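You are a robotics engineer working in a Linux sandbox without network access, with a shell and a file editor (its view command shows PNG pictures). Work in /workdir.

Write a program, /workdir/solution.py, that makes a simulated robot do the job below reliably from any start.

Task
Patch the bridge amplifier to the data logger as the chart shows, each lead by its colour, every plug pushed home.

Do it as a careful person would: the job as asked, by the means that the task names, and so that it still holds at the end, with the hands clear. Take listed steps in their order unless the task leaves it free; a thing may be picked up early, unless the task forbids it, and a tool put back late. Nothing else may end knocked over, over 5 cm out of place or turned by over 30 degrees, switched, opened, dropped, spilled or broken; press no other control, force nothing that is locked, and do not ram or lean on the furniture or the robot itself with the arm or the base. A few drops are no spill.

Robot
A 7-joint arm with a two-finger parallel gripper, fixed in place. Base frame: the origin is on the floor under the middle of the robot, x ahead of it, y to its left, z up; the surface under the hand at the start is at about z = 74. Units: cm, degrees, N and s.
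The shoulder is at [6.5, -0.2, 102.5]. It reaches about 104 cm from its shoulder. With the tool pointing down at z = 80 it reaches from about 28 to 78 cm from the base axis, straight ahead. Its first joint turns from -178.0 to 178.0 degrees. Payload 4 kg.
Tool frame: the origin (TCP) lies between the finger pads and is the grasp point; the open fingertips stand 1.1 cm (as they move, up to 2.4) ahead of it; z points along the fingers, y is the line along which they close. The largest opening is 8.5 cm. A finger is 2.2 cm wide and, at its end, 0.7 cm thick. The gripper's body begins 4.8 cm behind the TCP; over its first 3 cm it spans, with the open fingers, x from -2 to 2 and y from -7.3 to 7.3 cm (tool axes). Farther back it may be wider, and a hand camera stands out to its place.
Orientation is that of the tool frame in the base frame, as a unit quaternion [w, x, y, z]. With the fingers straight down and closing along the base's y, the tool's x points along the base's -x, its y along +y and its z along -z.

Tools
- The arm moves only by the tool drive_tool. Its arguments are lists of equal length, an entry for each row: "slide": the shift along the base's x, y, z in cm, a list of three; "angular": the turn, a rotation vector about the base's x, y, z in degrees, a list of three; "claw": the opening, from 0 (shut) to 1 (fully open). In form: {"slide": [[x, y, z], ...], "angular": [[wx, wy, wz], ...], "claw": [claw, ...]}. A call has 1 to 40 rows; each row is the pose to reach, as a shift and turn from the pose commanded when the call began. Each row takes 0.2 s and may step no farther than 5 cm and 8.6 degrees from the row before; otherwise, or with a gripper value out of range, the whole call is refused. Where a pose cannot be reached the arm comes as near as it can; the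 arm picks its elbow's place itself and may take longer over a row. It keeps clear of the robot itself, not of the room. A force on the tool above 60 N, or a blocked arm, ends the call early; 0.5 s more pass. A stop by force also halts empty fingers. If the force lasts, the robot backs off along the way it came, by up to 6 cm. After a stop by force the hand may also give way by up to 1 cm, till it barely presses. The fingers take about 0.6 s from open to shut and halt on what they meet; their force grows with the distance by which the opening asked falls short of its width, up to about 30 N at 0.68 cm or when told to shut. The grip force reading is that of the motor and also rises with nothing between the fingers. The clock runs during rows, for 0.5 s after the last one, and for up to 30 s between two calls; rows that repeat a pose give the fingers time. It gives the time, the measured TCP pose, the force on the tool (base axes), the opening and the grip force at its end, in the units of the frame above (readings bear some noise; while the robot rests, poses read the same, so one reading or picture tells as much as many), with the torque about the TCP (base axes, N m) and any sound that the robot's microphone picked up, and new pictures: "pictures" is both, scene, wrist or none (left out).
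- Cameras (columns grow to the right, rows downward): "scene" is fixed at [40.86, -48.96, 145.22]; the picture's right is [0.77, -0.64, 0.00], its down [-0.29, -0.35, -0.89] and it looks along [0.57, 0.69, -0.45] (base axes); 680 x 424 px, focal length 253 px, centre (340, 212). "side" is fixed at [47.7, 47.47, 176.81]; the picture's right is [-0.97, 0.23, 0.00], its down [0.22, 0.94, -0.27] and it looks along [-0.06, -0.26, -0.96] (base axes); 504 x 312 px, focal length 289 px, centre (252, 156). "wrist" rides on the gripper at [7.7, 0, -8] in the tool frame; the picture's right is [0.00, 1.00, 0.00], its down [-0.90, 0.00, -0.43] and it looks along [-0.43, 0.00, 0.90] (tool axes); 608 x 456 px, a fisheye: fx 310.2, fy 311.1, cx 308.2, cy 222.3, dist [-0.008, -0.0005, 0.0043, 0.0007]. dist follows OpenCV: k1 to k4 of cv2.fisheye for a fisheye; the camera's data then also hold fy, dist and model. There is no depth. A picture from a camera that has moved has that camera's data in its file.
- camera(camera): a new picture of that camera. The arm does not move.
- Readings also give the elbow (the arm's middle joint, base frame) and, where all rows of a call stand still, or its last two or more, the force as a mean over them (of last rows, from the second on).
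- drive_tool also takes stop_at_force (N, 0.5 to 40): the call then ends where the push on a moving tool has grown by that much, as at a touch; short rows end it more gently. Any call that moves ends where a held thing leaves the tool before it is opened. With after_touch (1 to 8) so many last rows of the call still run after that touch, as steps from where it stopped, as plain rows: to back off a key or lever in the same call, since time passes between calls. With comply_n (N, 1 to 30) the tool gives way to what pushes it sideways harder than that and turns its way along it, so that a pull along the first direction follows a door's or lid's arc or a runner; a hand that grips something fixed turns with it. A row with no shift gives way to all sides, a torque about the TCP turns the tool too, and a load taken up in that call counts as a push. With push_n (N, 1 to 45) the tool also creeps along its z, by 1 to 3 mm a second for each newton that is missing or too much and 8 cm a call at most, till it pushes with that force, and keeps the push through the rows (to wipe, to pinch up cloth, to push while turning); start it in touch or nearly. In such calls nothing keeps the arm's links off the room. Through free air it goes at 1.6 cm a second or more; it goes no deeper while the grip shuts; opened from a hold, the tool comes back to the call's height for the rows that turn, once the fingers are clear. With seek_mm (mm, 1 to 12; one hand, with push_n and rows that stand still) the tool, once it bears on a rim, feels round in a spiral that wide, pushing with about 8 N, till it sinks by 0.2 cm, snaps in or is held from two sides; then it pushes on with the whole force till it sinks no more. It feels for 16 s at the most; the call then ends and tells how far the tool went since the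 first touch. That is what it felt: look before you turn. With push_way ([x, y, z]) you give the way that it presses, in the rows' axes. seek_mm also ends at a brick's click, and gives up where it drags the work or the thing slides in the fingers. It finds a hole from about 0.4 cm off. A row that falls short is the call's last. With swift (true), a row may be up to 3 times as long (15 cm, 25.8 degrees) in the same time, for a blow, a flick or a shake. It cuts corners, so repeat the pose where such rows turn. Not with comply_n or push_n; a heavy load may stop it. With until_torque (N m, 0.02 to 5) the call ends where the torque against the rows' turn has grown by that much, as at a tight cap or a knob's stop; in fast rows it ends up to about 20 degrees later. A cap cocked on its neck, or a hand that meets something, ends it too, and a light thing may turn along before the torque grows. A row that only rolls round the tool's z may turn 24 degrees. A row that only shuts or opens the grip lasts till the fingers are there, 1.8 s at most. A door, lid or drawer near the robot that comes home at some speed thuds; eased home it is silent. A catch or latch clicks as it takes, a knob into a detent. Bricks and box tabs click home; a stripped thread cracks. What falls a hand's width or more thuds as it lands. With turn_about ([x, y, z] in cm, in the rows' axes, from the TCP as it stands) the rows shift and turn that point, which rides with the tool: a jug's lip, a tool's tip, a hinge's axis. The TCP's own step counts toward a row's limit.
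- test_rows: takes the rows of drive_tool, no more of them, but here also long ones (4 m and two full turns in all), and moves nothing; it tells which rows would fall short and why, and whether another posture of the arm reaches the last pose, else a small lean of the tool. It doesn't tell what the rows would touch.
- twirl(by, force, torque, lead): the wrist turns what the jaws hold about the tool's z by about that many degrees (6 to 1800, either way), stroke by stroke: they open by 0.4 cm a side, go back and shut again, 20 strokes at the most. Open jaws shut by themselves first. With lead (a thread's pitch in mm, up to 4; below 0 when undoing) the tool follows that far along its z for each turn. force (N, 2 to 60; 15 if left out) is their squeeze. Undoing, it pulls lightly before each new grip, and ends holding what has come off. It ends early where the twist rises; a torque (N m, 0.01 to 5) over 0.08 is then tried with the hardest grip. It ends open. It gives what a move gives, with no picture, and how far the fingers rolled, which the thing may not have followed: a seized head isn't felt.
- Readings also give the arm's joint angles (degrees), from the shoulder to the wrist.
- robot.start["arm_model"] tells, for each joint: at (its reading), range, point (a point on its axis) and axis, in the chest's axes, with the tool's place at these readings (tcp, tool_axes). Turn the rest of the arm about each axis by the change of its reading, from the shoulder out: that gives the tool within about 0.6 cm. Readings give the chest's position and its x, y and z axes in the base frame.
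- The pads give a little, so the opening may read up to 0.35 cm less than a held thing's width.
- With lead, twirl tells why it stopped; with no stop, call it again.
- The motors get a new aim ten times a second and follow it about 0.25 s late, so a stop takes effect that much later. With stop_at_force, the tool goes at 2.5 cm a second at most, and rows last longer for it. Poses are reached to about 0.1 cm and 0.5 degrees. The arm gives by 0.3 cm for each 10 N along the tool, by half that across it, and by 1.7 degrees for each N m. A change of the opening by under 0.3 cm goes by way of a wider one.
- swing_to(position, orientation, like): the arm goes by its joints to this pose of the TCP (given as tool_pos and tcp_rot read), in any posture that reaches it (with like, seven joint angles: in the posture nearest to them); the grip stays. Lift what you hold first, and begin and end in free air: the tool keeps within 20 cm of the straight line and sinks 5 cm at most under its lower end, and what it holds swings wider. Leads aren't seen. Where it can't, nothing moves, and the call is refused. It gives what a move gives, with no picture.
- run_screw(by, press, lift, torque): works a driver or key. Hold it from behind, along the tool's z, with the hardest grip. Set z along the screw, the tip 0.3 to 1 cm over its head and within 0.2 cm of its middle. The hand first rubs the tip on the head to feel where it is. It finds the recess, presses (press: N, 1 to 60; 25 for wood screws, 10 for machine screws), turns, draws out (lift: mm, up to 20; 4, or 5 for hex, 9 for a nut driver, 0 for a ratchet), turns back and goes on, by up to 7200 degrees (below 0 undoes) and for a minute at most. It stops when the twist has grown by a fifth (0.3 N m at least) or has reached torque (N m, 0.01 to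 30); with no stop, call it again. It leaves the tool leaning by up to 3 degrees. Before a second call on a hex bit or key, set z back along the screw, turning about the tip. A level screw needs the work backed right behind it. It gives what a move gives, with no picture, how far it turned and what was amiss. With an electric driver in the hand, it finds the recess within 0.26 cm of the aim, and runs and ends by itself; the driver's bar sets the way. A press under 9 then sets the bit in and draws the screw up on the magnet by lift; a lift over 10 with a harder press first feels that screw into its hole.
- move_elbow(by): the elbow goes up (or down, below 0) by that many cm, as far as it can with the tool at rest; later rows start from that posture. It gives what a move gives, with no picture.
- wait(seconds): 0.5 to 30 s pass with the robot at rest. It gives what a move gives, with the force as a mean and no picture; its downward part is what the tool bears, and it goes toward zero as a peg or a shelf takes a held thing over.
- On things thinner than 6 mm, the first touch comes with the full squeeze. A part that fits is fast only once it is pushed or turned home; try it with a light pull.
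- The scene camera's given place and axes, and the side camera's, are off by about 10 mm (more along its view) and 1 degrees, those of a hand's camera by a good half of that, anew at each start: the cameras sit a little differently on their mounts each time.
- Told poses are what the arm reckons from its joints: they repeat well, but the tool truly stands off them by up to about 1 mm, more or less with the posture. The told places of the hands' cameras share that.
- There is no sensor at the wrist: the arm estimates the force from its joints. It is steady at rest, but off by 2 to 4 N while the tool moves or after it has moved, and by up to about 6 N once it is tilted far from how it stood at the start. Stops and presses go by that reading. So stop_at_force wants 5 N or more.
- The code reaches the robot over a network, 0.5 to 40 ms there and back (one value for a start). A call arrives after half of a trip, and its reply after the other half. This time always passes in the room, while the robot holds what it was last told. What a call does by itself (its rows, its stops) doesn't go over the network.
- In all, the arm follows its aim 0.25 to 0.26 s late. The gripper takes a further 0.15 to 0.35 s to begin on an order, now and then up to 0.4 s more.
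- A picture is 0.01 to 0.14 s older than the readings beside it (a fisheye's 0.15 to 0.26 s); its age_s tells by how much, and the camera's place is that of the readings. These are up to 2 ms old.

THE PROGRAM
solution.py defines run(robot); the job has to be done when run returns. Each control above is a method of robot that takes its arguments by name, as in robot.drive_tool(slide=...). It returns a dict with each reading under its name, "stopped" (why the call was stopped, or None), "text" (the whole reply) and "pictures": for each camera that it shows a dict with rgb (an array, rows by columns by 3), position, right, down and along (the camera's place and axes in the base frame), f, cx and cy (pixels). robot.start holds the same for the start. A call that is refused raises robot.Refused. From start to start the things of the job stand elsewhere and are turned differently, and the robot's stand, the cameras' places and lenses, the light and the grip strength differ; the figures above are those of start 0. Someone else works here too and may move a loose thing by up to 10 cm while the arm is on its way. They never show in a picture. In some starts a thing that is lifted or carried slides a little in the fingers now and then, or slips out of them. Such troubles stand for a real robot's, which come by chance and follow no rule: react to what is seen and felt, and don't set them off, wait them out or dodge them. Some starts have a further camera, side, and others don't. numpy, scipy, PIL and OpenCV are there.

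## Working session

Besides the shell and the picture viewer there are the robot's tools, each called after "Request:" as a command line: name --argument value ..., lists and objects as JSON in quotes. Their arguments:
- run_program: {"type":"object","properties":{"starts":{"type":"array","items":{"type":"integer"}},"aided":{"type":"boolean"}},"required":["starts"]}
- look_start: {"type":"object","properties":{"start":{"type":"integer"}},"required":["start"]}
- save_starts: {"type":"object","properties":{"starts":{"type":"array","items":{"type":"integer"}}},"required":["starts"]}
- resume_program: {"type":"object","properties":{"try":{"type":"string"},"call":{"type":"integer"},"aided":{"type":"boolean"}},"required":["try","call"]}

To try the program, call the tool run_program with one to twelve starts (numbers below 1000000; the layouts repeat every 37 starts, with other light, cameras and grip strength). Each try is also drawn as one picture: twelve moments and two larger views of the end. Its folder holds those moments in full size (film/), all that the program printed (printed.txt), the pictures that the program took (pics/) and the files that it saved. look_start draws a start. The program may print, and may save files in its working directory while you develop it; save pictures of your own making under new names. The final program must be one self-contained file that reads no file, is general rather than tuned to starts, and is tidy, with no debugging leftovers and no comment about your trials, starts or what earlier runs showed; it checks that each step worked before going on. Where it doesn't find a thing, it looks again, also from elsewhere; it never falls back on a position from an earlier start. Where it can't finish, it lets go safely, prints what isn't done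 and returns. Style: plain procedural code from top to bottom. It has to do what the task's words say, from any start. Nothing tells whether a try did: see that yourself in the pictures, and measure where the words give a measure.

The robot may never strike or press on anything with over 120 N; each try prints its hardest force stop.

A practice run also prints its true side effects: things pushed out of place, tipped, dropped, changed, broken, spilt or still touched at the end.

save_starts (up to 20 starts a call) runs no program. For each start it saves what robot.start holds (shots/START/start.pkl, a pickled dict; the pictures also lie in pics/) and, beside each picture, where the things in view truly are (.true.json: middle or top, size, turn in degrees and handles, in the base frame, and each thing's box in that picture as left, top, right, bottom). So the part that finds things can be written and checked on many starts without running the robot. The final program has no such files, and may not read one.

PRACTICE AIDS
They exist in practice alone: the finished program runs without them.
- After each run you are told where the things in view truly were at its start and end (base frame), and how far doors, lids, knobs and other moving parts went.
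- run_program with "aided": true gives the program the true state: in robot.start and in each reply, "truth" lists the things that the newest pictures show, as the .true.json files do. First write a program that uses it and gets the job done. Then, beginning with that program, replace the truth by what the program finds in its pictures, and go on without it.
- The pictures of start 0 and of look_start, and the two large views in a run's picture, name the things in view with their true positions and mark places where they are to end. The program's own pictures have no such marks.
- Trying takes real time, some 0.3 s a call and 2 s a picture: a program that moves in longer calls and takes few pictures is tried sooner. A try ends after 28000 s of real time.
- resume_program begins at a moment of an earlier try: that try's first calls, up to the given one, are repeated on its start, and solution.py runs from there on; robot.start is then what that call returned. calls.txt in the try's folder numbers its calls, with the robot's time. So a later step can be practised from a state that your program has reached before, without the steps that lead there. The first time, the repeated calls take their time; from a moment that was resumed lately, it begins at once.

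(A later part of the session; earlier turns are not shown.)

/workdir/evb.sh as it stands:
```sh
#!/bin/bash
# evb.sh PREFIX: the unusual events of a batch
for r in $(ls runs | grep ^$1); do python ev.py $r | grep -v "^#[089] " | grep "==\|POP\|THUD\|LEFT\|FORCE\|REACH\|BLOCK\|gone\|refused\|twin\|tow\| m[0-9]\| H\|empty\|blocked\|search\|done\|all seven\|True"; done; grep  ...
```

Request:
run_program --starts '[126,114,118,119,120,121,122,124,128,131,136,138]'

```text
start 126: the program ran to its end; ended at 1177 s after 418 calls; force stops 0; side effects: none; picture: runs/022_start126/film.png
truly, at the start (base frame, cm): red lead middle [21.3, 47.2, 74.3]; red plug middle [27.3, 55.4, 74.7], turned 131.0 degrees; red plug middle [30.3, 51.9, 74.7], turned 131.0 degrees; green lead middle [37.2, 23.5, 74.9]; green plug middle [45.4, 29.4, 74.7], turned -45.0 degrees; green plug middle [45.9, 24.5, 74.7], turned -98.0 degrees; blue lead middle [12.7, 53.7, 74.3]; blue plug middle [20.2, 60.6, 74.7], turned 120.0 degrees; blue plug middle [22.4, 56.6, 74.7], turned 120.0 degrees; yellow lead middle [34.7, 26.0, 74.3]; yellow plug middle [35.6, 36.2, 74.7], turned 163.0 degrees; yellow plug middle [40.0, 34.6, 74.7], turned 162.0 degrees; white lead middle [52.6, 11.7, 74.3]; white plug middle [60.4, 18.3, 74.7], turned 117.0 degrees; white plug middle [62.5, 14.2, 74.7], turned 117.0 degrees; orange lead middle [23.7, 35.3, 74.3]
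truly, at the end (base frame, cm): red lead middle [38.4, 45.2, 78.4]; red plug middle [45.9, 49.6, 84.2], turned 135.0 degrees; red plug middle [35.6, 52.2, 77.4], turned 135.0 degrees; green lead middle [31.7, 49.4, 81.1]; green plug middle [38.8, 49.0, 77.4], turned -45.0 degrees; green plug middle [39.4, 56.1, 84.2], turned 140.0 degrees; blue lead middle [42.4, 37.3, 81.1]; blue plug middle [52.4, 43.1, 84.2], turned 135.0 degrees; blue plug middle [42.1, 45.7, 77.4], turned 135.0 degrees; yellow lead middle [37.3, 43.3, 79.5]; yellow plug middle [45.3, 42.5, 77.4], turned 135.0 degrees; yellow plug middle [42.7, 52.9, 84.2], turned 134.0 degrees; white lead middle [49.1, 30.2, 79.0]; white plug middle [48.6, 39.2, 77.4], turned 135.0 degrees; white plug middle [59.0, 36.6, 84.2], turned 135.0 degrees; orange lead middle [42.8, 37.1, 78.5]
all seven leads are patched

start 114: the program ran to its end; ended at 882 s after 333 calls; force stops 0; side effects: none; picture: runs/022_start114/film.png
truly, at the start (base frame, cm): red lead middle [25.3, 61.6, 74.3]; red plug middle [26.2, 72.0, 74.7], turned 138.0 degrees; red plug middle [29.6, 68.9, 74.7], turned 138.0 degrees; green lead middle [39.9, 30.8, 74.3]; green plug middle [44.8, 39.7, 74.7], turned 138.0 degrees; green plug middle [48.2, 36.6, 74.7], turned 138.0 degrees; blue lead middle [12.6, 57.3, 74.3]; blue plug middle [20.0, 64.3, 74.7], turned 120.0 degrees; blue plug middle [22.3, 60.4, 74.7], turned 120.0 degrees; yellow lead middle [31.8, 36.1, 74.5]; yellow plug middle [38.2, 44.1, 74.7], turned 131.0 degrees; yellow plug middle [41.0, 40.6, 74.7], turned 129.0 degrees; white lead middle [56.8, 26.8, 74.3]; white plug middle [62.9, 35.1, 74.7], turned 126.0 degrees; white plug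 middle [65.7, 31.4, 74.7], turned 126.0 degrees; orange lead middle [31.9, 42.8, 74.3]
truly, at the end (base frame, cm): red lead middle [36.1, 50.8, 80.1]; red plug middle [45.9, 56.7, 84.2], turned 135.0 degrees; red plug middle [35.5, 59.3, 77.4], turned 135.0 degrees; green lead middle [34.2, 52.9, 79.3]; green plug middle [38.8, 56.1, 77.4], turned 134.0 degrees; green plug middle [39.4, 63.1, 84.2], turned 136.0 degrees; blue lead middle [43.5, 44.9, 80.0]; blue plug middle [52.4, 50.2, 84.3], turned 135.0 degrees; blue plug middle [42.1, 52.8, 77.4], turned 135.0 degrees; yellow lead middle [37.3, 52.0, 78.6]; yellow plug middle [45.3, 49.6, 77.4], turned 135.0 degrees; yellow plug middle [42.7, 59.9, 84.2], turned 135.0 degrees; white lead middle [49.6, 37.1, 79.1]; white plug middle [48.6, 46.3, 77.4], turned 135.0 degrees; white plug middle [58.9, 43.7, 84.2], turned 134.0 degrees; orange lead middle [43.3, 44.5, 78.0]
all seven leads are patched

start 118: the program ran to its end; ended at 923 s after 349 calls; force stops 0; side effects: none; picture: runs/022_start118/film.png
truly, at the start (base frame, cm): red lead middle [17.4, 49.4, 74.3]; red plug middle [23.0, 57.9, 74.7], turned 133.0 degrees; red plug middle [26.2, 54.6, 74.7], turned 133.0 degrees; green lead middle [25.7, 28.0, 74.3]; green plug middle [32.4, 35.6, 74.7], turned 125.0 degrees; green plug middle [35.1, 31.9, 74.7], turned 125.0 degrees; blue lead middle [4.2, 54.3, 74.3]; blue plug middle [12.5, 60.1, 74.7], turned 112.0 degrees; blue plug middle [14.2, 55.8, 74.7], turned 112.0 degrees; yellow lead middle [36.2, 30.0, 74.6]; yellow plug middle [39.0, 39.4, 74.7], turned 156.0 degrees; yellow plug middle [43.2, 37.5, 74.7], turned 156.0 degrees; white lead middle [62.6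, 17.3, 74.3]; white plug middle [62.6, 27.4, 74.7], turned 167.0 degrees; white plug middle [67.0, 26.4, 74.7], turned 167.0 degrees; orange lead middle [26.6, 37.6, 74.3]
truly, at the end (base frame, cm): red lead middle [33.5, 47.8, 79.6]; red plug middle [42.4, 53.1, 84.3], turned 135.0 degrees; red plug middle [32.0, 55.8, 77.4], turned 135.0 degrees; green lead middle [29.8, 50.2, 79.9]; green plug middle [35.3, 52.5, 77.4], turned 135.0 degrees; green plug middle [35.9, 59.6, 84.3], turned 135.0 degrees; blue lead middle [39.0, 40.8, 80.9]; blue plug middle [48.9, 46.6, 84.2], turned 135.0 degrees; blue plug middle [38.5, 49.3, 77.4], turned 135.0 degrees; yellow lead middle [34.8, 47.9, 78.6]; yellow plug middle [41.8, 46.0, 77.4], turned 135.0 degrees; yellow plug middle [39.1, 56.4, 84.3], turned 134.0 degrees; white lead middle [45.6, 33.7, 79.2]; white plug middle [45.0, 42.8, 77.4], turned 135.0 degrees; white plug middle [55.4, 40.1, 84.2], turned 135.0 degrees; orange lead middle [39.6, 40.6, 78.5]
all seven leads are patched

start 119: the program ran to its end; ended at 885 s after 330 calls; force stops 0; side effects: none; picture: runs/022_start119/film.png
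truly, at the start (base frame, cm): red lead middle [11.4, 50.7, 74.3]; red plug middle [17.0, 59.2, 74.7], turned 134.0 degrees; red plug middle [20.1, 55.8, 74.7], turned 134.0 degrees; green lead middle [28.6, 30.2, 74.3]; green plug middle [35.6, 37.6, 74.7], turned 123.0 degrees; green plug middle [38.2, 33.8, 74.7], turned 124.0 degrees; blue lead middle [3.9, 61.8, 74.3]; blue plug middle [12.6, 67.1, 74.7], turned 109.0 degrees; blue plug middle [14.0, 62.7, 74.7], turned 109.0 degrees; yellow lead middle [24.2, 39.4, 74.3]; yellow plug middle [30.9, 47.1, 74.7], turned 126.0 degrees; yellow plug middle [33.6, 43.3, 74.7], turned 126.0 degrees; white lead middle [45.4, 13.4, 74.3]; white plug middle [48.4, 23.1, 74.7], turned 150.0 degrees; white plug middle [52.4, 20.8, 74.7], turned 150.0 degrees; orange lead middle [15.3, 41.3, 74.3]
truly, at the end (base frame, cm): red lead middle [30.4, 51.5, 78.7]; red plug middle [38.8, 56.7, 84.2], turned 134.0 degrees; red plug middle [28.5, 59.3, 77.4], turned 136.0 degrees; green lead middle [24.3, 56.1, 80.9]; green plug middle [31.7, 56.0, 77.4], turned 135.0 degrees; green plug middle [32.4, 63.2, 84.2], turned 135.0 degrees; blue lead middle [34.4, 44.5, 80.2]; blue plug middle [45.4, 50.2, 84.2], turned 135.0 degrees; blue plug middle [35.0, 52.8, 77.4], turned 136.0 degrees; yellow lead middle [29.6, 51.2, 78.5]; yellow plug middle [35.5, 59.9, 84.3], turned 134.0 degrees; yellow plug middle [38.2, 49.5, 77.4], turned 135.0 degrees; white lead middle [42.0, 37.4, 79.3]; white plug middle [41.5, 46.3, 77.4], turned 135.0 degrees; white plug middle [51.9, 43.7, 84.2], turned 135.0 degrees; orange lead middle [35.7, 43.5, 79.4]
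all seven leads are patched

start 120: the program ran to its end; ended at 773 s after 296 calls; force stops 0; side effects: none; picture: runs/022_start120/film.png
truly, at the start (base frame, cm): red lead middle [20.0, 48.8, 74.3]; red plug middle [26.0, 57.1, 74.7], turned 131.0 degrees; red plug middle [29.0, 53.6, 74.7], turned 131.0 degrees; green lead middle [37.7, 12.5, 74.4]; green plug middle [42.2, 21.7, 74.7], turned 139.0 degrees; green plug middle [46.0, 18.5, 74.7], turned 140.0 degrees; blue lead middle [13.4, 40.4, 74.4]; blue plug middle [19.6, 48.5, 74.7], turned 130.0 degrees; blue plug middle [22.5, 45.0, 74.7], turned 130.0 degrees; yellow lead middle [38.5, 22.6, 74.3]; yellow plug middle [39.3, 32.7, 74.7], turned 162.0 degrees; yellow plug middle [43.7, 31.2, 74.7], turned 163.0 degrees; white lead middle [64.6, 9.9, 74.3]; white plug middle [64.6, 20.1, 74.7], turned 166.0 degrees; white plug middle [69.1, 19.0, 74.7], turned 167.0 degrees; orange lead middle [22.4, 33.0, 74.3]
truly, at the end (base frame, cm): red lead middle [36.8, 36.5, 79.5]; red plug middle [45.9, 42.5, 84.2], turned 135.0 degrees; red plug middle [35.6, 45.2, 77.4], turned 135.0 degrees; green lead middle [33.4, 39.7, 79.6]; green plug middle [38.8, 41.9, 77.4], turned 135.0 degrees; green plug middle [39.4, 49.0, 84.3], turned 135.0 degrees; blue lead middle [42.8, 30.1, 80.7]; blue plug middle [52.4, 36.0, 84.3], turned 135.0 degrees; blue plug middle [42.1, 38.7, 77.4], turned 135.0 degrees; yellow lead middle [36.2, 36.0, 79.5]; yellow plug middle [42.7, 45.7, 84.1], turned 137.0 degrees; yellow plug middle [45.3, 35.4, 77.4], turned 134.0 degrees; white lead middle [49.3, 23.0, 79.1]; white plug middle [48.6, 32.1, 77.4], turned 135.0 degrees; white plug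 middle [59.0, 29.5, 84.1], turned 136.0 degrees; orange lead middle [43.2, 29.6, 78.3]
all seven leads are patched

start 121: the program ran to its end; ended at 940 s after 356 calls; force stops 0; side effects: none; picture: runs/022_start121/film.png
truly, at the start (base frame, cm): red lead middle [15.1, 28.0, 74.3]; red plug middle [20.1, 36.8, 74.7], turned 137.0 degrees; red plug middle [23.5, 33.7, 74.7], turned 138.0 degrees; green lead middle [36.0, 19.1, 74.3]; green plug middle [39.8, 28.6, 74.7], turned 145.0 degrees; green plug middle [43.6, 26.0, 74.7], turned 145.0 degrees; blue lead middle [18.2, 56.7, 74.3]; blue plug middle [27.3, 61.5, 74.7], turned 105.0 degrees; blue plug middle [28.4, 57.0, 74.7], turned 105.0 degrees; yellow lead middle [29.6, 27.9, 74.3]; yellow plug middle [35.6, 36.1, 74.7], turned 131.0 degrees; yellow plug middle [38.6, 32.7, 74.7], turned 131.0 degrees; white lead middle [48.1, 8.5, 74.5]; white plug middle [56.3, 14.4, 74.7], turned 113.0 degrees; white plug middle [58.3, 10.3, 74.7], turned 112.0 degrees; orange lead middle [15.9, 44.2, 74.3]
truly, at the end (base frame, cm): red lead middle [32.1, 40.2, 80.3]; red plug middle [32.0, 48.7, 77.4], turned 135.0 degrees; red plug middle [42.4, 46.1, 84.2], turned 134.0 degrees; green lead middle [32.9, 41.3, 80.4]; green plug middle [35.3, 45.5, 77.4], turned 134.0 degrees; green plug middle [35.9, 52.6, 84.2], turned 136.0 degrees; blue lead middle [39.7, 34.4, 80.3]; blue plug middle [48.9, 39.6, 84.3], turned 135.0 degrees; blue plug middle [38.5, 42.2, 77.4], turned 135.0 degrees; yellow lead middle [33.5, 40.9, 79.2]; yellow plug middle [41.8, 38.9, 77.4], turned 135.0 degrees; yellow plug middle [39.1, 49.3, 84.2], turned 135.0 degrees; white lead middle [45.7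, 27.1, 79.8]; white plug middle [45.0, 35.7, 77.4], turned 135.0 degrees; white plug middle [55.4, 33.1, 84.2], turned 134.0 degrees; orange lead middle [39.4, 33.9, 78.0]
all seven leads are patched

start 122: the program ran to its end; ended at 853 s after 314 calls; force stops 0; side effects: none; picture: runs/022_start122/film.png
truly, at the start (base frame, cm): red lead middle [20.3, 42.9, 74.3]; red plug middle [28.5, 48.9, 74.7], turned 113.0 degrees; red plug middle [30.3, 44.7, 74.7], turned 113.0 degrees; green lead middle [38.9, 18.2, 74.3]; green plug middle [44.9, 26.4, 74.7], turned 131.0 degrees; green plug middle [47.9, 22.9, 74.7], turned 131.0 degrees; blue lead middle [12.3, 41.7, 74.5]; blue plug middle [16.5, 51.0, 74.7], turned 142.0 degrees; blue plug middle [20.1, 48.1, 74.7], turned 142.0 degrees; yellow lead middle [34.2, 27.2, 74.3]; yellow plug middle [41.2, 34.7, 74.7], turned 124.0 degrees; yellow plug middle [43.7, 30.9, 74.7], turned 124.0 degrees; white lead middle [60.1, 4.8, 74.3]; white plug middle [64.1, 14.2, 74.7], turned 143.0 degrees; white plug middle [67.8, 11.4, 74.7], turned 143.0 degrees; orange lead middle [23.0, 26.1, 74.3]
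truly, at the end (base frame, cm): red lead middle [35.8, 36.8, 81.1]; red plug middle [45.9, 42.6, 84.2], turned 135.0 degrees; red plug middle [35.5, 45.2, 77.4], turned 135.0 degrees; green lead middle [33.0, 40.5, 79.0]; green plug middle [38.8, 41.9, 77.4], turned 135.0 degrees; green plug middle [39.4, 49.0, 84.2], turned 135.0 degrees; blue lead middle [42.9, 31.1, 78.9]; blue plug middle [52.4, 36.0, 84.2], turned 134.0 degrees; blue plug middle [42.1, 38.6, 77.4], turned 135.0 degrees; yellow lead middle [37.1, 37.4, 78.8]; yellow plug middle [45.3, 35.4, 77.4], turned 135.0 degrees; yellow plug middle [42.7, 45.7, 84.1], turned 137.0 degrees; white lead middle [49.0, 23.1, 79.5]; white plug middle [48.6, 32.1, 77.4], turned 135.0 degrees; white plug middle [58.9, 29.5, 84.2], turned 135.0 degrees; orange lead middle [42.7, 30.3, 78.7]
all seven leads are patched

start 124: the program ran to its end; ended at 1035 s after 388 calls; force stops 0; side effects: none; picture: runs/022_start124/film.png
truly, at the start (base frame, cm): red lead middle [17.3, 38.9, 74.3]; red plug middle [22.5, 47.6, 74.7], turned 136.0 degrees; red plug middle [25.8, 44.4, 74.7], turned 136.0 degrees; green lead middle [39.5, 27.9, 74.3]; green plug middle [47.1, 34.6, 74.7], turned 118.0 degrees; green plug middle [49.4, 30.6, 74.7], turned 118.0 degrees; blue lead middle [18.1, 52.0, 74.3]; blue plug middle [27.2, 56.5, 74.7], turned 104.0 degrees; blue plug middle [28.3, 52.1, 74.7], turned 104.0 degrees; yellow lead middle [32.4, 26.8, 74.5]; yellow plug middle [36.3, 36.2, 74.7], turned 144.0 degrees; yellow plug middle [40.1, 33.5, 74.7], turned 144.0 degrees; white lead middle [55.6, 20.0, 74.3]; white plug middle [61.6, 28.6, 74.7], turned 108.0 degrees; white plug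 middle [63.1, 24.2, 74.7], turned 109.0 degrees; orange lead middle [27.4, 41.6, 74.3]
truly, at the end (base frame, cm): red lead middle [35.6, 43.9, 81.4]; red plug middle [45.9, 49.6, 84.2], turned 135.0 degrees; red plug middle [35.6, 52.2, 77.4], turned 135.0 degrees; green lead middle [33.1, 47.2, 79.3]; green plug middle [38.8, 49.0, 77.4], turned 135.0 degrees; green plug middle [39.4, 56.1, 84.2], turned 136.0 degrees; blue lead middle [42.9, 38.1, 79.0]; blue plug middle [52.4, 43.1, 84.2], turned 134.0 degrees; blue plug middle [42.1, 45.7, 77.4], turned 135.0 degrees; yellow lead middle [37.9, 44.8, 78.7]; yellow plug middle [45.3, 42.5, 77.4], turned 135.0 degrees; yellow plug middle [42.7, 52.8, 84.3], turned 135.0 degrees; white lead middle [51.0, 29.8, 79.5]; white plug middle [48.6, 39.2, 77.4], turned 135.0 degrees; white plug middle [58.9, 36.6, 84.2], turned 135.0 degrees; orange lead middle [42.6, 37.1, 79.0]
all seven leads are patched

start 128: the program ran to its end; ended at 1074 s after 392 calls; force stops 0; side effects: none; picture: runs/022_start128/film.png
truly, at the start (base frame, cm): red lead middle [24.8, 31.5, 74.2]; red plug middle [30.0, 40.2, 74.7], turned 136.0 degrees; red plug middle [33.3, 37.0, 74.7], turned 136.0 degrees; green lead middle [42.0, 26.8, 74.3]; green plug middle [47.0, 35.7, 74.7], turned 139.0 degrees; green plug middle [49.7, 33.1, 74.7], turned 141.0 degrees; blue lead middle [19.2, 56.5, 74.3]; blue plug middle [24.2, 65.4, 74.7], turned 137.0 degrees; blue plug middle [27.6, 62.2, 74.7], turned 137.0 degrees; yellow lead middle [39.9, 34.8, 74.3]; yellow plug middle [42.9, 44.5, 74.7], turned 150.0 degrees; yellow plug middle [46.9, 42.2, 74.7], turned 150.0 degrees; white lead middle [64.4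, 15.6, 74.3]; white plug middle [68.5, 24.9, 74.7], turned 143.0 degrees; white plug middle [72.2, 22.1, 74.7], turned 143.0 degrees; orange lead middle [29.9, 47.0, 74.3]
truly, at the end (base frame, cm): red lead middle [39.6, 46.6, 79.6]; red plug middle [39.1, 55.7, 77.5], turned 137.0 degrees; red plug middle [49.5, 53.1, 84.2], turned 135.0 degrees; green lead middle [37.1, 53.7, 78.3]; green plug middle [42.3, 52.5, 77.4], turned 135.0 degrees; green plug middle [42.9, 59.6, 84.2], turned 134.0 degrees; blue lead middle [46.9, 41.3, 80.0]; blue plug middle [56.0, 46.6, 84.3], turned 135.0 degrees; blue plug middle [45.6, 49.3, 77.4], turned 135.0 degrees; yellow lead middle [40.5, 47.4, 78.2]; yellow plug middle [46.2, 56.4, 84.2], turned 135.0 degrees; yellow plug middle [48.8, 46.0, 77.4], turned 135.0 degrees; white lead middle [52.8, 33.7, 79.0]; white plug middle [52.1, 42.7, 77.4], turned 135.0 degrees; white plug middle [62.5, 40.1, 84.2], turned 135.0 degrees; orange lead middle [47.6, 39.6, 78.0]
all seven leads are patched

start 131: the program ran to its end; ended at 1053 s after 403 calls; force stops 0; side effects: none; picture: runs/022_start131/film.png
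truly, at the start (base frame, cm): red lead middle [29.9, 45.9, 74.3]; red plug middle [35.0, 54.6, 74.7], turned 136.0 degrees; red plug middle [38.4, 51.5, 74.7], turned 137.0 degrees; green lead middle [41.9, 23.0, 74.3]; green plug middle [49.6, 29.6, 74.7], turned 118.0 degrees; green plug middle [51.7, 25.5, 74.7], turned 118.0 degrees; blue lead middle [22.2, 51.0, 74.3]; blue plug middle [26.8, 60.0, 74.7], turned 140.0 degrees; blue plug middle [30.3, 57.0, 74.7], turned 140.0 degrees; yellow lead middle [40.4, 32.6, 74.3]; yellow plug middle [47.3, 40.1, 74.7], turned 123.0 degrees; yellow plug middle [49.8, 36.3, 74.7], turned 123.0 degrees; white lead middle [61.1, 17.6, 74.3]; white plug middle [68.1, 25.4, 74.7], turned 105.0 degrees; white plug middle [69.2, 21.0, 74.7], turned 105.0 degrees; orange lead middle [30.3, 31.7, 74.3]
truly, at the end (base frame, cm): red lead middle [42.8, 43.9, 81.2]; red plug middle [53.0, 49.6, 84.1], turned 134.0 degrees; red plug middle [42.6, 52.2, 77.4], turned 135.0 degrees; green lead middle [40.1, 47.5, 79.2]; green plug middle [45.9, 49.0, 77.4], turned 135.0 degrees; green plug middle [46.5, 56.1, 84.2], turned 135.0 degrees; blue lead middle [50.3, 37.1, 80.3]; blue plug middle [59.5, 43.1, 84.3], turned 135.0 degrees; blue plug middle [49.1, 45.7, 77.4], turned 135.0 degrees; yellow lead middle [44.0, 43.8, 78.1]; yellow plug middle [49.8, 52.9, 84.2], turned 135.0 degrees; yellow plug middle [52.4, 42.5, 77.4], turned 134.0 degrees; white lead middle [58.7, 32.1, 77.6]; white plug middle [55.6, 39.2, 77.4], turned 135.0 degrees; white plug middle [66.0, 36.6, 84.2], turned 135.0 degrees; orange lead middle [50.3, 37.2, 77.9]
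all seven leads are patched

start 136: the program ran to its end; ended at 849 s after 320 calls; force stops 0; side effects: none; picture: runs/022_start136/film.png
truly, at the start (base frame, cm): red lead middle [21.1, 40.2, 74.3]; red plug middle [27.6, 48.1, 74.7], turned 128.0 degrees; red plug middle [30.3, 44.4, 74.7], turned 127.0 degrees; green lead middle [44.6, 22.0, 74.3]; green plug middle [49.4, 31.0, 74.7], turned 139.0 degrees; green plug middle [52.9, 27.9, 74.7], turned 139.0 degrees; blue lead middle [19.4, 47.1, 74.3]; blue plug middle [23.8, 56.3, 74.7], turned 142.0 degrees; blue plug middle [27.4, 53.5, 74.7], turned 142.0 degrees; yellow lead middle [34.8, 23.9, 74.3]; yellow plug middle [39.9, 32.7, 74.7], turned 137.0 degrees; yellow plug middle [43.3, 29.5, 74.7], turned 137.0 degrees; white lead middle [61.1, 13.3, 74.3]; white plug middle [69.9, 18.9, 74.7], turned 96.0 degrees; white plug middle [70.5, 14.4, 74.7], turned 96.0 degrees; orange lead middle [31.2, 33.8, 74.3]
truly, at the end (base frame, cm): red lead middle [40.4, 40.2, 80.0]; red plug middle [49.5, 46.1, 84.2], turned 135.0 degrees; red plug middle [39.1, 48.7, 77.4], turned 135.0 degrees; green lead middle [37.3, 46.7, 78.3]; green plug middle [42.3, 45.4, 77.4], turned 135.0 degrees; green plug middle [42.9, 52.6, 84.2], turned 135.0 degrees; blue lead middle [46.9, 33.5, 80.1]; blue plug middle [56.0, 39.5, 84.3], turned 135.0 degrees; blue plug middle [45.6, 42.2, 77.4], turned 135.0 degrees; yellow lead middle [40.7, 40.7, 77.8]; yellow plug middle [46.2, 49.3, 84.3], turned 136.0 degrees; yellow plug middle [48.8, 38.9, 77.4], turned 135.0 degrees; white lead middle [53.1, 26.3, 80.2]; white plug middle [52.1, 35.7, 77.4], turned 135.0 degrees; white plug middle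 [62.5, 33.1, 84.2], turned 135.0 degrees; orange lead middle [47.3, 34.5, 78.3]
all seven leads are patched

start 138: the program ran to its end; ended at 905 s after 343 calls; force stops 0; side effects: none; picture: runs/022_start138/film.png
truly, at the start (base frame, cm): red lead middle [26.5, 40.0, 74.3]; red plug middle [30.5, 49.3, 74.7], turned 143.0 degrees; red plug middle [34.2, 46.6, 74.7], turned 144.0 degrees; green lead middle [40.0, 16.8, 74.3]; green plug middle [44.9, 25.8, 74.7], turned 138.0 degrees; green plug middle [48.3, 22.7, 74.7], turned 138.0 degrees; blue lead middle [27.0, 50.5, 74.3]; blue plug middle [32.4, 59.0, 74.7], turned 138.0 degrees; blue plug middle [35.8, 55.9, 74.7], turned 138.0 degrees; yellow lead middle [37.5, 30.5, 74.3]; yellow plug middle [44.6, 37.8, 74.7], turned 123.0 degrees; yellow plug middle [47.1, 33.9, 74.7], turned 123.0 degrees; white lead middle [59.2, 5.5, 74.5]; white plug middle [61.9, 15.3, 74.7], turned 150.0 degrees; white plug middle [66.0, 13.0, 74.7], turned 152.0 degrees; orange lead middle [28.2, 27.5, 74.5]
truly, at the end (base frame, cm): red lead middle [38.1, 41.3, 80.3]; red plug middle [49.4, 46.1, 84.2], turned 134.0 degrees; red plug middle [39.1, 48.7, 77.4], turned 135.0 degrees; green lead middle [36.5, 44.7, 78.4]; green plug middle [42.3, 45.5, 77.4], turned 135.0 degrees; green plug middle [43.0, 52.5, 84.2], turned 136.0 degrees; blue lead middle [47.0, 33.7, 80.2]; blue plug middle [56.0, 39.6, 84.2], turned 135.0 degrees; blue plug middle [45.6, 42.2, 77.4], turned 135.0 degrees; yellow lead middle [39.4, 40.1, 79.3]; yellow plug middle [46.2, 49.4, 84.2], turned 133.0 degrees; yellow plug middle [48.8, 38.9, 77.4], turned 135.0 degrees; white lead middle [53.7, 26.8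, 78.0]; white plug middle [52.1, 35.7, 77.4], turned 135.0 degrees; white plug middle [62.5, 33.0, 84.2], turned 137.0 degrees; orange lead middle [47.0, 33.5, 78.3]
all seven leads are patched
```

```bash
cd /workdir; ./evb.sh 022
```

```text
== 022_start114
#296 job white A4 (-15,-21,10) (-12,-27,2) g h H0.69/1.41 SNAP
#333 all seven leads are patched
== 022_start118
#349 all seven leads are patched
== 022_start119
#234 job white L6 (-11,-21,-67) g-0.2/0:0.25 h a1.15 H0.69/1.4 search1
#255 job white L6 (-0,13,z9.7,-163) gone
#261 job white L6 (-5,-14,-9) g-7.0/0:1.59 drag [-16. -16.   2.] False search1
#330 all seven leads are patched
== 022_start120
#236 job blue L4 (-12,24,76) g0.5/0:0.4 a-0.25 a-0.20 a-0.20 h h m0.68 SNAP
#296 all seven leads are patched
== 022_start121
#257 job white A4 (-10,-29,11) (-15,-30,-163) g h H0.75/1.4 SNAP
#356 all seven leads are patched
== 022_start122
#314 all seven leads are patched
== 022_start124
#388 all seven leads are patched
== 022_start126
#198 job black S (-4,-14,z1.1,-92) (-11,8,98) g:NONE refused
#204 job black S (-4,-14,z1.1,-91) (-11,8,98) twin g-0.2/0:1.72 a1.15?
#252 job black L5 (-8,12,31) g-2.8/0:2.37 refused
#258 job black L5 (-8,12,31) POP#263 tow [-15. -28.   0.] h SNAP
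#292 job white A4 (-7,-28,-14) (-9,-32,-11) g h h SNAP search1
#312 job white L6 (-0,13,z9.6,-172) gone search1
#321 job white L6 (1,-16,z6.8,-78) gone search1
#330 job white L6 (1,16,z6.8,173) gone search1
#339 job white L6 (-1,11,z10.1,95) gone search1
#348 job white L6 (1,15,z7.3,80) POP#353 tow [-13. -22.   0.] h SNAP
#418 all seven leads are patched
== 022_start128
#79 clear red (-26,4,-1) g2.8/0:2.37 refused
#85 clear red (-26,4,-1) twin g-4.0/0:2.21 refused
#106 clear red (-26,4,-1) g2.8/0:2.2 refused
#112 clear red (-26,4,-1) twin g4.2/-24:2.27 refused
#118 job red S (-28,6,-180) (-26,4,-1) g4.2/-24:2.24 refused
#392 all seven leads are patched
== 022_start131
#27 job orange A5 (-15,5,-4) (-15,9,-8) g H0.73/1.4
#111 job yellow L1 (-14,18,76) g-4.0/0:0.76 H0/0.65
#226 job white L6 (-14,-24,z1.2,-90) g-2.8/0:0.52 a-0.10 h a0.75 H0.5/1.4
#403 all seven leads are patched
== 022_start136
#320 all seven leads are patched
== 022_start138
#343 all seven leads are patched
     12 chart: red 1 to 3, green 2 to 1, blue 3 to 5, yellow 4 to 2, white 5 to 7, orange 6 to 4, black 7 to 6
```

```bash
cd /workdir && ls && cat build.sh && wc -l src/* && cat src/a_base.py src/b_panel.py
```

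```text
ba0.pkl
ba0.py
ba1.pkl
ba1.py
bl.pkl
bt.py
build.sh
ch.pkl
ch2.pkl
dl.py
eb.py
eb0.pkl
eb1.pkl
eb2.pkl
eb3.pkl
eb4.pkl
ebv.py
ed.pkl
ed.py
edf.py
edv.py
edw.py
ev.py
evb.sh
find1.py
ft.py
geo.py
ih.pkl
ih.py
ih2.py
mk.py
mk_ih.py
mkb.py
mont.py
old
ov.py
pics
pv.py
resume.sh
runs
sh.py
shots
solution.py
src
start0
sub.py
sv.pkl
sv.py
sv2.pkl
t1.py
t10.py
t11.py
t12.py
t13.py
t14.py
t15.py
t16.py
t17.py
t18.py
t19.py
t2.py
t20.py
t21.py
t22.py
t23.py
t24.py
t25.py
t26.py
t27.py
t28.py
t29.py
t3.py
t30.py
t31.py
t32.py
t33.py
t34.py
t35.py
t4.py
t40.py
t41.py
t42.py
t43.py
t44.py
t45.py
t46.py
t47.py
t48.py
t49.py
t5.py
t50.py
t6.py
t7.py
t8.py
t9.py
tk.py
up.py
v
xl.py
#!/bin/sh
cd /workdir
if [ "$1" = final ]; then cat src/[a-w]_*.py | grep -v '#dev$' > solution.py; else cat src/[a-w]_*.py src/dev.py > solution.py; fi
python -m pyflakes solution.py 2>/dev/null; python -c "import ast;ast.parse(open('solution.py').read())"; wc -l solution.py
  207 src/a_base.py
   99 src/b_panel.py
   54 src/b_reading.py
  254 src/c_plug.py
  136 src/d_room.py
   32 src/dev.py
  357 src/e_hand.py
  186 src/f_job.py
 1325 total
"""Patch the bridge amplifier to the data logger as the chart shows.

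Lengths are in cm and angles in degrees. "Bench" coordinates have their origin on the bench top
under the amplifier's middle socket: x into the panels, y to the left, z up.
"""
import cv2
import numpy as np
from scipy.optimize import least_squares, linear_sum_assignment
from scipy.spatial.transform import Rotation

# The two panels: socket pitch, and each row's set-back and height over the bench.
BENCH_Z = 74.0
PITCH = 4.59
ROWS = {"amplifier": (0.0, 3.4), "logger": (5.51, 10.21)}
SOCKETS = {(row, k): np.array([back, (3 - k) * PITCH, up])
           for row, (back, up) in ROWS.items() for k in range(7)}

# Half the instruments' width, and how far their tops stand over their sockets.
HALF_WIDTH, TOP = 17.0, 3.4
# The bench's front edge.
EDGE = -30.0

X, Y, Z = np.eye(3)

# The arm: its shoulder (base frame), the wrist's distance behind the TCP, and the fingertips' ahead of it.
SHOULDER, WRIST, FINGERTIP = np.array([6.0, 0.0, 102.5]), 31.0, 2.4
FULL_OPENING = 8.5

# What the program has learnt of this start, and what the arm was last told.
state = {}


# ---------------------------------------------------------------- geometry

def heading(yaw, rise=0.0):
    yaw, rise = np.radians(yaw), np.radians(rise)
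    return np.array([np.cos(yaw) * np.cos(rise), np.sin(yaw) * np.cos(rise), np.sin(rise)])


def wrap(angle):
    return (angle + 180.0) % 360.0 - 180.0


def hand(yaw, lean=0.0, roll=0.0):
    """Fingers down and leaning towards `yaw`, the camera behind them."""
    return (Rotation.from_euler("ZYX", [yaw, -lean, roll], degrees=True)
            * Rotation.from_euler("y", 180, degrees=True))


def lifted(place, height):
    return np.array([place[0], place[1], height])


def apart(a, b):
    return np.hypot(a[0] - b[0], a[1] - b[1])


def bench_axes(bench):
    return Rotation.from_euler("z", bench[3], degrees=True)


def mounted(picture, mount, bench):
    """The wrist picture's camera in bench coordinates, corrected for its mounting error."""
    u, _, v = np.linalg.svd(np.array([picture[k] for k in ("right", "down", "along")], float))
    axes = u @ v
    place = np.asarray(picture["position"]) + mount[:3] @ axes
    axes = Rotation.from_rotvec(mount[3:], degrees=True).as_matrix() @ axes
    turn = bench_axes(bench).as_matrix()
    return dict(picture, place=(place - bench[:3]) @ turn, axes=axes @ turn)


def camera_of(reply):
    """The reply's wrist picture, with the row of pixels at which the fingers begin."""
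    cam = mounted(reply["pictures"]["wrist"], state["mount"], state["bench"])
    place, angles = tool_pose(reply)
    return dict(cam, fingers=project(cam, place + hand(*angles).apply([1.1, 0, FINGERTIP]))[1])


def project(cam, points):
    c = (points - cam["place"]) @ cam["axes"].T
    r = np.hypot(c[..., 0], c[..., 1]) + 1e-9
    t = np.arctan2(r, c[..., 2])
    scale = t * np.polyval([*cam["dist"][::-1], 1.0], t * t) / r
    return np.stack([cam["cx"] + cam["f"] * scale * c[..., 0],
                     cam["cy"] + cam["fy"] * scale * c[..., 1]], -1)


def sample(cam, image, points, outside=np.nan):
    """The image's values at a two-dimensional array of points in space."""
    uv = project(cam, points).astype(np.float32)
    return cv2.remap(image, uv[..., 0], uv[..., 1], cv2.INTER_LINEAR, borderValue=(outside,) * 4)


def sheet(origin, across, columns, down, rows):
    return origin + columns[None, :, None] * across + rows[:, None, None] * down


def grey(cam):
    return cam["rgb"].astype(np.float32).mean(2)


# ---------------------------------------------------------------- motion

def tool_pose(reply):
    """The tool's place and its yaw, lean and roll; the yaw is counted on from the last one told."""
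    back, told = bench_axes(state["bench"]).inv(), state["angles"][0]
    turn = back * Rotation.from_quat(np.roll(reply["tcp_rot"], -1)) * hand(0).inv()
    yaw, dip, roll = turn.as_euler("ZYX", degrees=True)
    return back.apply(reply["tool_pos"] - state["bench"][:3]), np.array([told + wrap(yaw - told), -dip, roll])


def set_bench(bench):
    """Change the bench frame while the arm rests."""
    state.update(bench=np.array(bench, float), angles=np.zeros(3))
    state["place"], state["angles"] = tool_pose(state["reply"])


def lean_for(*poses):
    """The least lean at which the arm reaches all of these (place, yaw), or else comes nearest."""
    shoulder = bench_axes(state["bench"]).inv().apply(SHOULDER - state["bench"][:3])

    def strain(lean):
        spans = [np.linalg.norm(place - WRIST * hand(yaw, lean).apply(Z) - shoulder) for place, yaw in poses]
        return max(0, 29 - min(spans), max(spans) - 69) + 0.01 * abs(lean)

    return min(range(-12, 25, 2), key=strain)


def leg(place=None, angles=None, opening=None, step=4.0, stay=0):
    """A straight piece of a move: where to, cm a row, and rows of rest at its end."""
    return place, angles, opening, step, stay


def drive(robot, *legs, pictures="none", **options):
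    """Run the legs in as few calls as they fit in; a stop ends the move."""
    place, angles, opening = state["place"], state["angles"], state["opening"]
    rows = []
    for to, to_angles, to_opening, step, stay in legs:
        shift = np.zeros(3) if to is None else to - place
        spin = np.zeros(3) if to_angles is None else to_angles - angles
        opening = opening if to_opening is None else to_opening
        count = int(np.ceil(max(np.linalg.norm(shift) / step, np.linalg.norm(spin) / 7.0, 1.0)))
        for share in [*np.arange(1, count + 1) / count, *[1.0] * stay]:
            rows.append((place + share * shift, angles + share * spin, opening))
        place, angles, _ = rows[-1]
    out = bench_axes(state["bench"])
    while True:
        count = 0
        while count < min(40, len(rows)) and np.linalg.norm(rows[count][1] - state["angles"]) < 150:
            count += 1
        part, rows = rows[:count], rows[count:]
        undo = hand(*state["angles"]).inv()
        reply = robot.drive_tool(
            slide=[out.apply(p - state["place"]).tolist() for p, _, _ in part],
            angular=[out.apply((hand(*a) * undo).as_rotvec(degrees=True)).tolist() for _, a, _ in part],
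            claw=[float(o / FULL_OPENING) for _, _, o in part], pictures="none" if rows else pictures, **options)
        state["place"], state["angles"], state["opening"] = part[-1]
        state["reply"] = reply
        state["heard"] |= {sound for sound in ("snap", "pop") if sound in str(reply.get("heard"))}
        if "out of reach" in reply["text"]:
            reply["stopped"] = reply["stopped"] or "out of reach"
        if reply["stopped"]:
            state["place"], state["angles"] = tool_pose(reply)
        if reply["stopped"] or not rows:
            return reply


def settle(robot, *legs, **options):
    """Move, let the arm come to rest in free air, and count on from where it truly is."""
    reply = drive(robot, *legs, leg(stay=2), **options)
    state["place"], state["angles"] = tool_pose(reply)
    return reply


def look(robot, *legs):
    """Move and take a wrist picture at rest."""
    reply = settle(robot, *legs, pictures="wrist")
    if "wrist" not in reply["pictures"] or reply["stopped"]:
        reply = settle(robot, pictures="wrist")
    return camera_of(reply)


def swing(robot, joints, halvings=3):
    """Go to these joint angles, in shorter swings where a long one is refused."""
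    model = robot.start["arm_model"]
    place, turn = np.array(model["tcp"]), Rotation.from_matrix(np.transpose(model["tool_axes"]))
    for j in reversed(range(7)):
        about = Rotation.from_rotvec(np.multiply(model["axis"][j], joints[j] - model["at"][j]), degrees=True)
        place, turn = model["point"][j] + about.apply(place - model["point"][j]), about * turn
    chest = Rotation.from_matrix(np.transpose(robot.start["chest axes"]))
    try:
        state["reply"] = robot.swing_to(
            position=(robot.start["chest position"] + chest.apply(place)).tolist(),
            orientation=np.roll((chest * turn).as_quat(), 1).tolist(), like=[float(q) for q in joints])
        state["place"], state["angles"] = tool_pose(state["reply"])
    except robot.Refused:
        if halvings:
            swing(robot, (np.array(state["reply"]["joint angles"]) + joints) / 2, halvings - 1)
            swing(robot, joints, halvings - 1)


def face(robot, bearing):
    """Look out along that bearing with the wrist turned over, which puts its last joint in mid-range."""
    joints = state["reply"]["joint angles"]
    if joints[5] > 0:
        swing(robot, np.array([bearing - 40, 4, -50, 125, -70, -8, (joints[6] - 45) / 2]))
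    swing(robot, np.array([bearing - 83, 32, -118, 110, -137, -68, -45]))


# ---------------------------------------------------------------- the panels

def search_panels(picture):
    """Rough bench frame from the regular pattern of sockets and labels, and its score (up to 1)."""
    cam = mounted(picture, np.zeros(6), np.array([0, 0, BENCH_Z, 0]))
    light = np.log(cv2.GaussianBlur(grey(cam), (0, 0), 1.3) + 8)
    cell, margin = 0.5, 44
    xs, ys = np.arange(-40, 115, cell), np.arange(-115, 115, cell)
    bands = [(back, sign, sample(cam, light, sheet((up + above) * Z, Y, ys, X, xs)))
             for (back, up), sign in zip(ROWS.values(), (-1, 1)) for above in (0.0, 2.2)]
    best = (0.0, None)
    for yaw in range(-120, 121, 3):
        ahead, left = heading(yaw)[:2] / cell, heading(yaw + 90)[:2] / cell
        total = 0
        for back, sign, band in bands:
            beside = [cv2.warpAffine(band, np.float32([[1, 0, d[1]], [0, 1, d[0]]]), band.shape[::-1],
                                     borderValue=np.nan) for d in (left * PITCH / 2, -left * PITCH / 2)]
            mark = np.minimum(sign * (band - beside[0]), sign * (band - beside[1]))
            mark = np.nan_to_num(np.clip(mark / 0.15, -0.7, 1))
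            for k in range(-3, 4):
                i, j = np.round(back * ahead + k * PITCH * left).astype(int)
                total = total + mark[margin + i:len(xs) - margin + i, margin + j:len(ys) - margin + j] / 28
        i, j = np.unravel_index(total.argmax(), total.shape)
        if total[i, j] > best[0]:
            best = (total[i, j], np.array([xs[i + margin], ys[j + margin], BENCH_Z, yaw]))
    return best


def measure_socket(cam, socket, reach):
    """The pixel of an empty socket's middle, if it shows within `reach` of where it should."""
    cell, half = 0.05, 22
    radius = np.hypot(*np.mgrid[-half:half + 1, -half:half + 1]) * cell
    ring, panel = (0.3, 0.5) if socket[0] == "amplifier" else (0.4, 0.1)
    pattern = np.where(radius < 0.3, 0.05, np.where(radius < 0.95, ring, panel))
    pattern = cv2.GaussianBlur(pattern.astype(np.float32), (0, 0), 1.2)
    span = np.arange(-half - int(reach / cell), half + int(reach / cell) + 1) * cell
    patch = sample(cam, grey(cam), sheet(SOCKETS[socket], Y, span, Z, span), 0.0)
    fit = cv2.matchTemplate(patch, pattern, cv2.TM_CCOEFF_NORMED)
    i, j = np.unravel_index(fit.argmax(), fit.shape)
    if fit[i, j] < 0.75 or min(i, j) == 0 or max(i, j) == len(fit) - 1:
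        return None
    dy, dz = [0.5 * (a - c) / (a - 2 * b + c) for a, b, c in (fit[i, j - 1:j + 2], fit[i - 1:i + 2, j])]
    return project(cam, SOCKETS[socket] + (span[j + half] + dy * cell) * Y + (span[i + half] + dz * cell) * Z)


def fit_panels(pictures, reach):
    """Fit the bench frame and the camera's mounting to the sockets seen; their number and error."""
    seen = []
    for picture in pictures:
        cam = mounted(picture, state["mount"], state["bench"])
        found = [(SOCKETS[s], measure_socket(cam, s, reach)) for s in SOCKETS]
        found = [pair for pair in found if pair[1] is not None]
        if found:
            seen.append((picture, *map(np.array, zip(*found))))
    count = sum(len(points) for _, points, _ in seen)
    if count < 6:
        return count, np.inf

    def misfit(v):
        errors = [(project(mounted(picture, v[:6], v[6:]), points) - pixels).ravel()
                  for picture, points, pixels in seen]
        return np.concatenate([*errors, 0.5 * v[:6], [v[8] - BENCH_Z]])

    fit = least_squares(misfit, np.r_[state["mount"], state["bench"]], loss="soft_l1", f_scale=0.5)
    state["mount"] = fit.x[:6]
    set_bench(fit.x[6:])
    return count, np.median(np.abs(fit.fun))


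def find_panels(robot):
    """Find the instruments and calibrate the wrist camera on them; the picture that shows the chart."""
    score, guess = search_panels(robot.start["pictures"]["wrist"])
    bearings = [np.degrees(np.arctan2(guess[1], guess[0] - 6))] if score > 0.6 else []
    for bearing in bearings + [25, -30, 75, -75]:
        set_bench(np.zeros(4))
        state["mount"] = np.zeros(6)
        face(robot, bearing)
        score, guess = search_panels(look(robot, leg(opening=3.0)))
        if score < 0.6:
            continue
        set_bench(guess)
        pictures = [look(robot, leg([-7, 0, 27], [0, 42, 0]))]
        score, guess = search_panels(pictures[0])
        if score < 0.6:
            continue
        set_bench(guess)
        if fit_panels(pictures, 1.8)[0] < 8 or fit_panels(pictures, 0.8)[0] < 13:
            continue
        for place, angles in (([-4, 6, 18], [-40, 15, 0]), ([-4, 0, 20], [0, 20, 20]),
                              ([-4, -6, 18], [40, 15, 0]), ([-4, 0, 14], [0, 5, 0])):
            pictures.append(look(robot, leg(place, angles)))
            fit_panels(pictures, 1.2)
        count, error = fit_panels(pictures, 0.4)
        print(f"panels: {count} sightings of sockets, error {error:.2f} px")
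        if count >= 40 and error < 0.5:
            return mounted(pictures[0], state["mount"], state["bench"])
    return None
```

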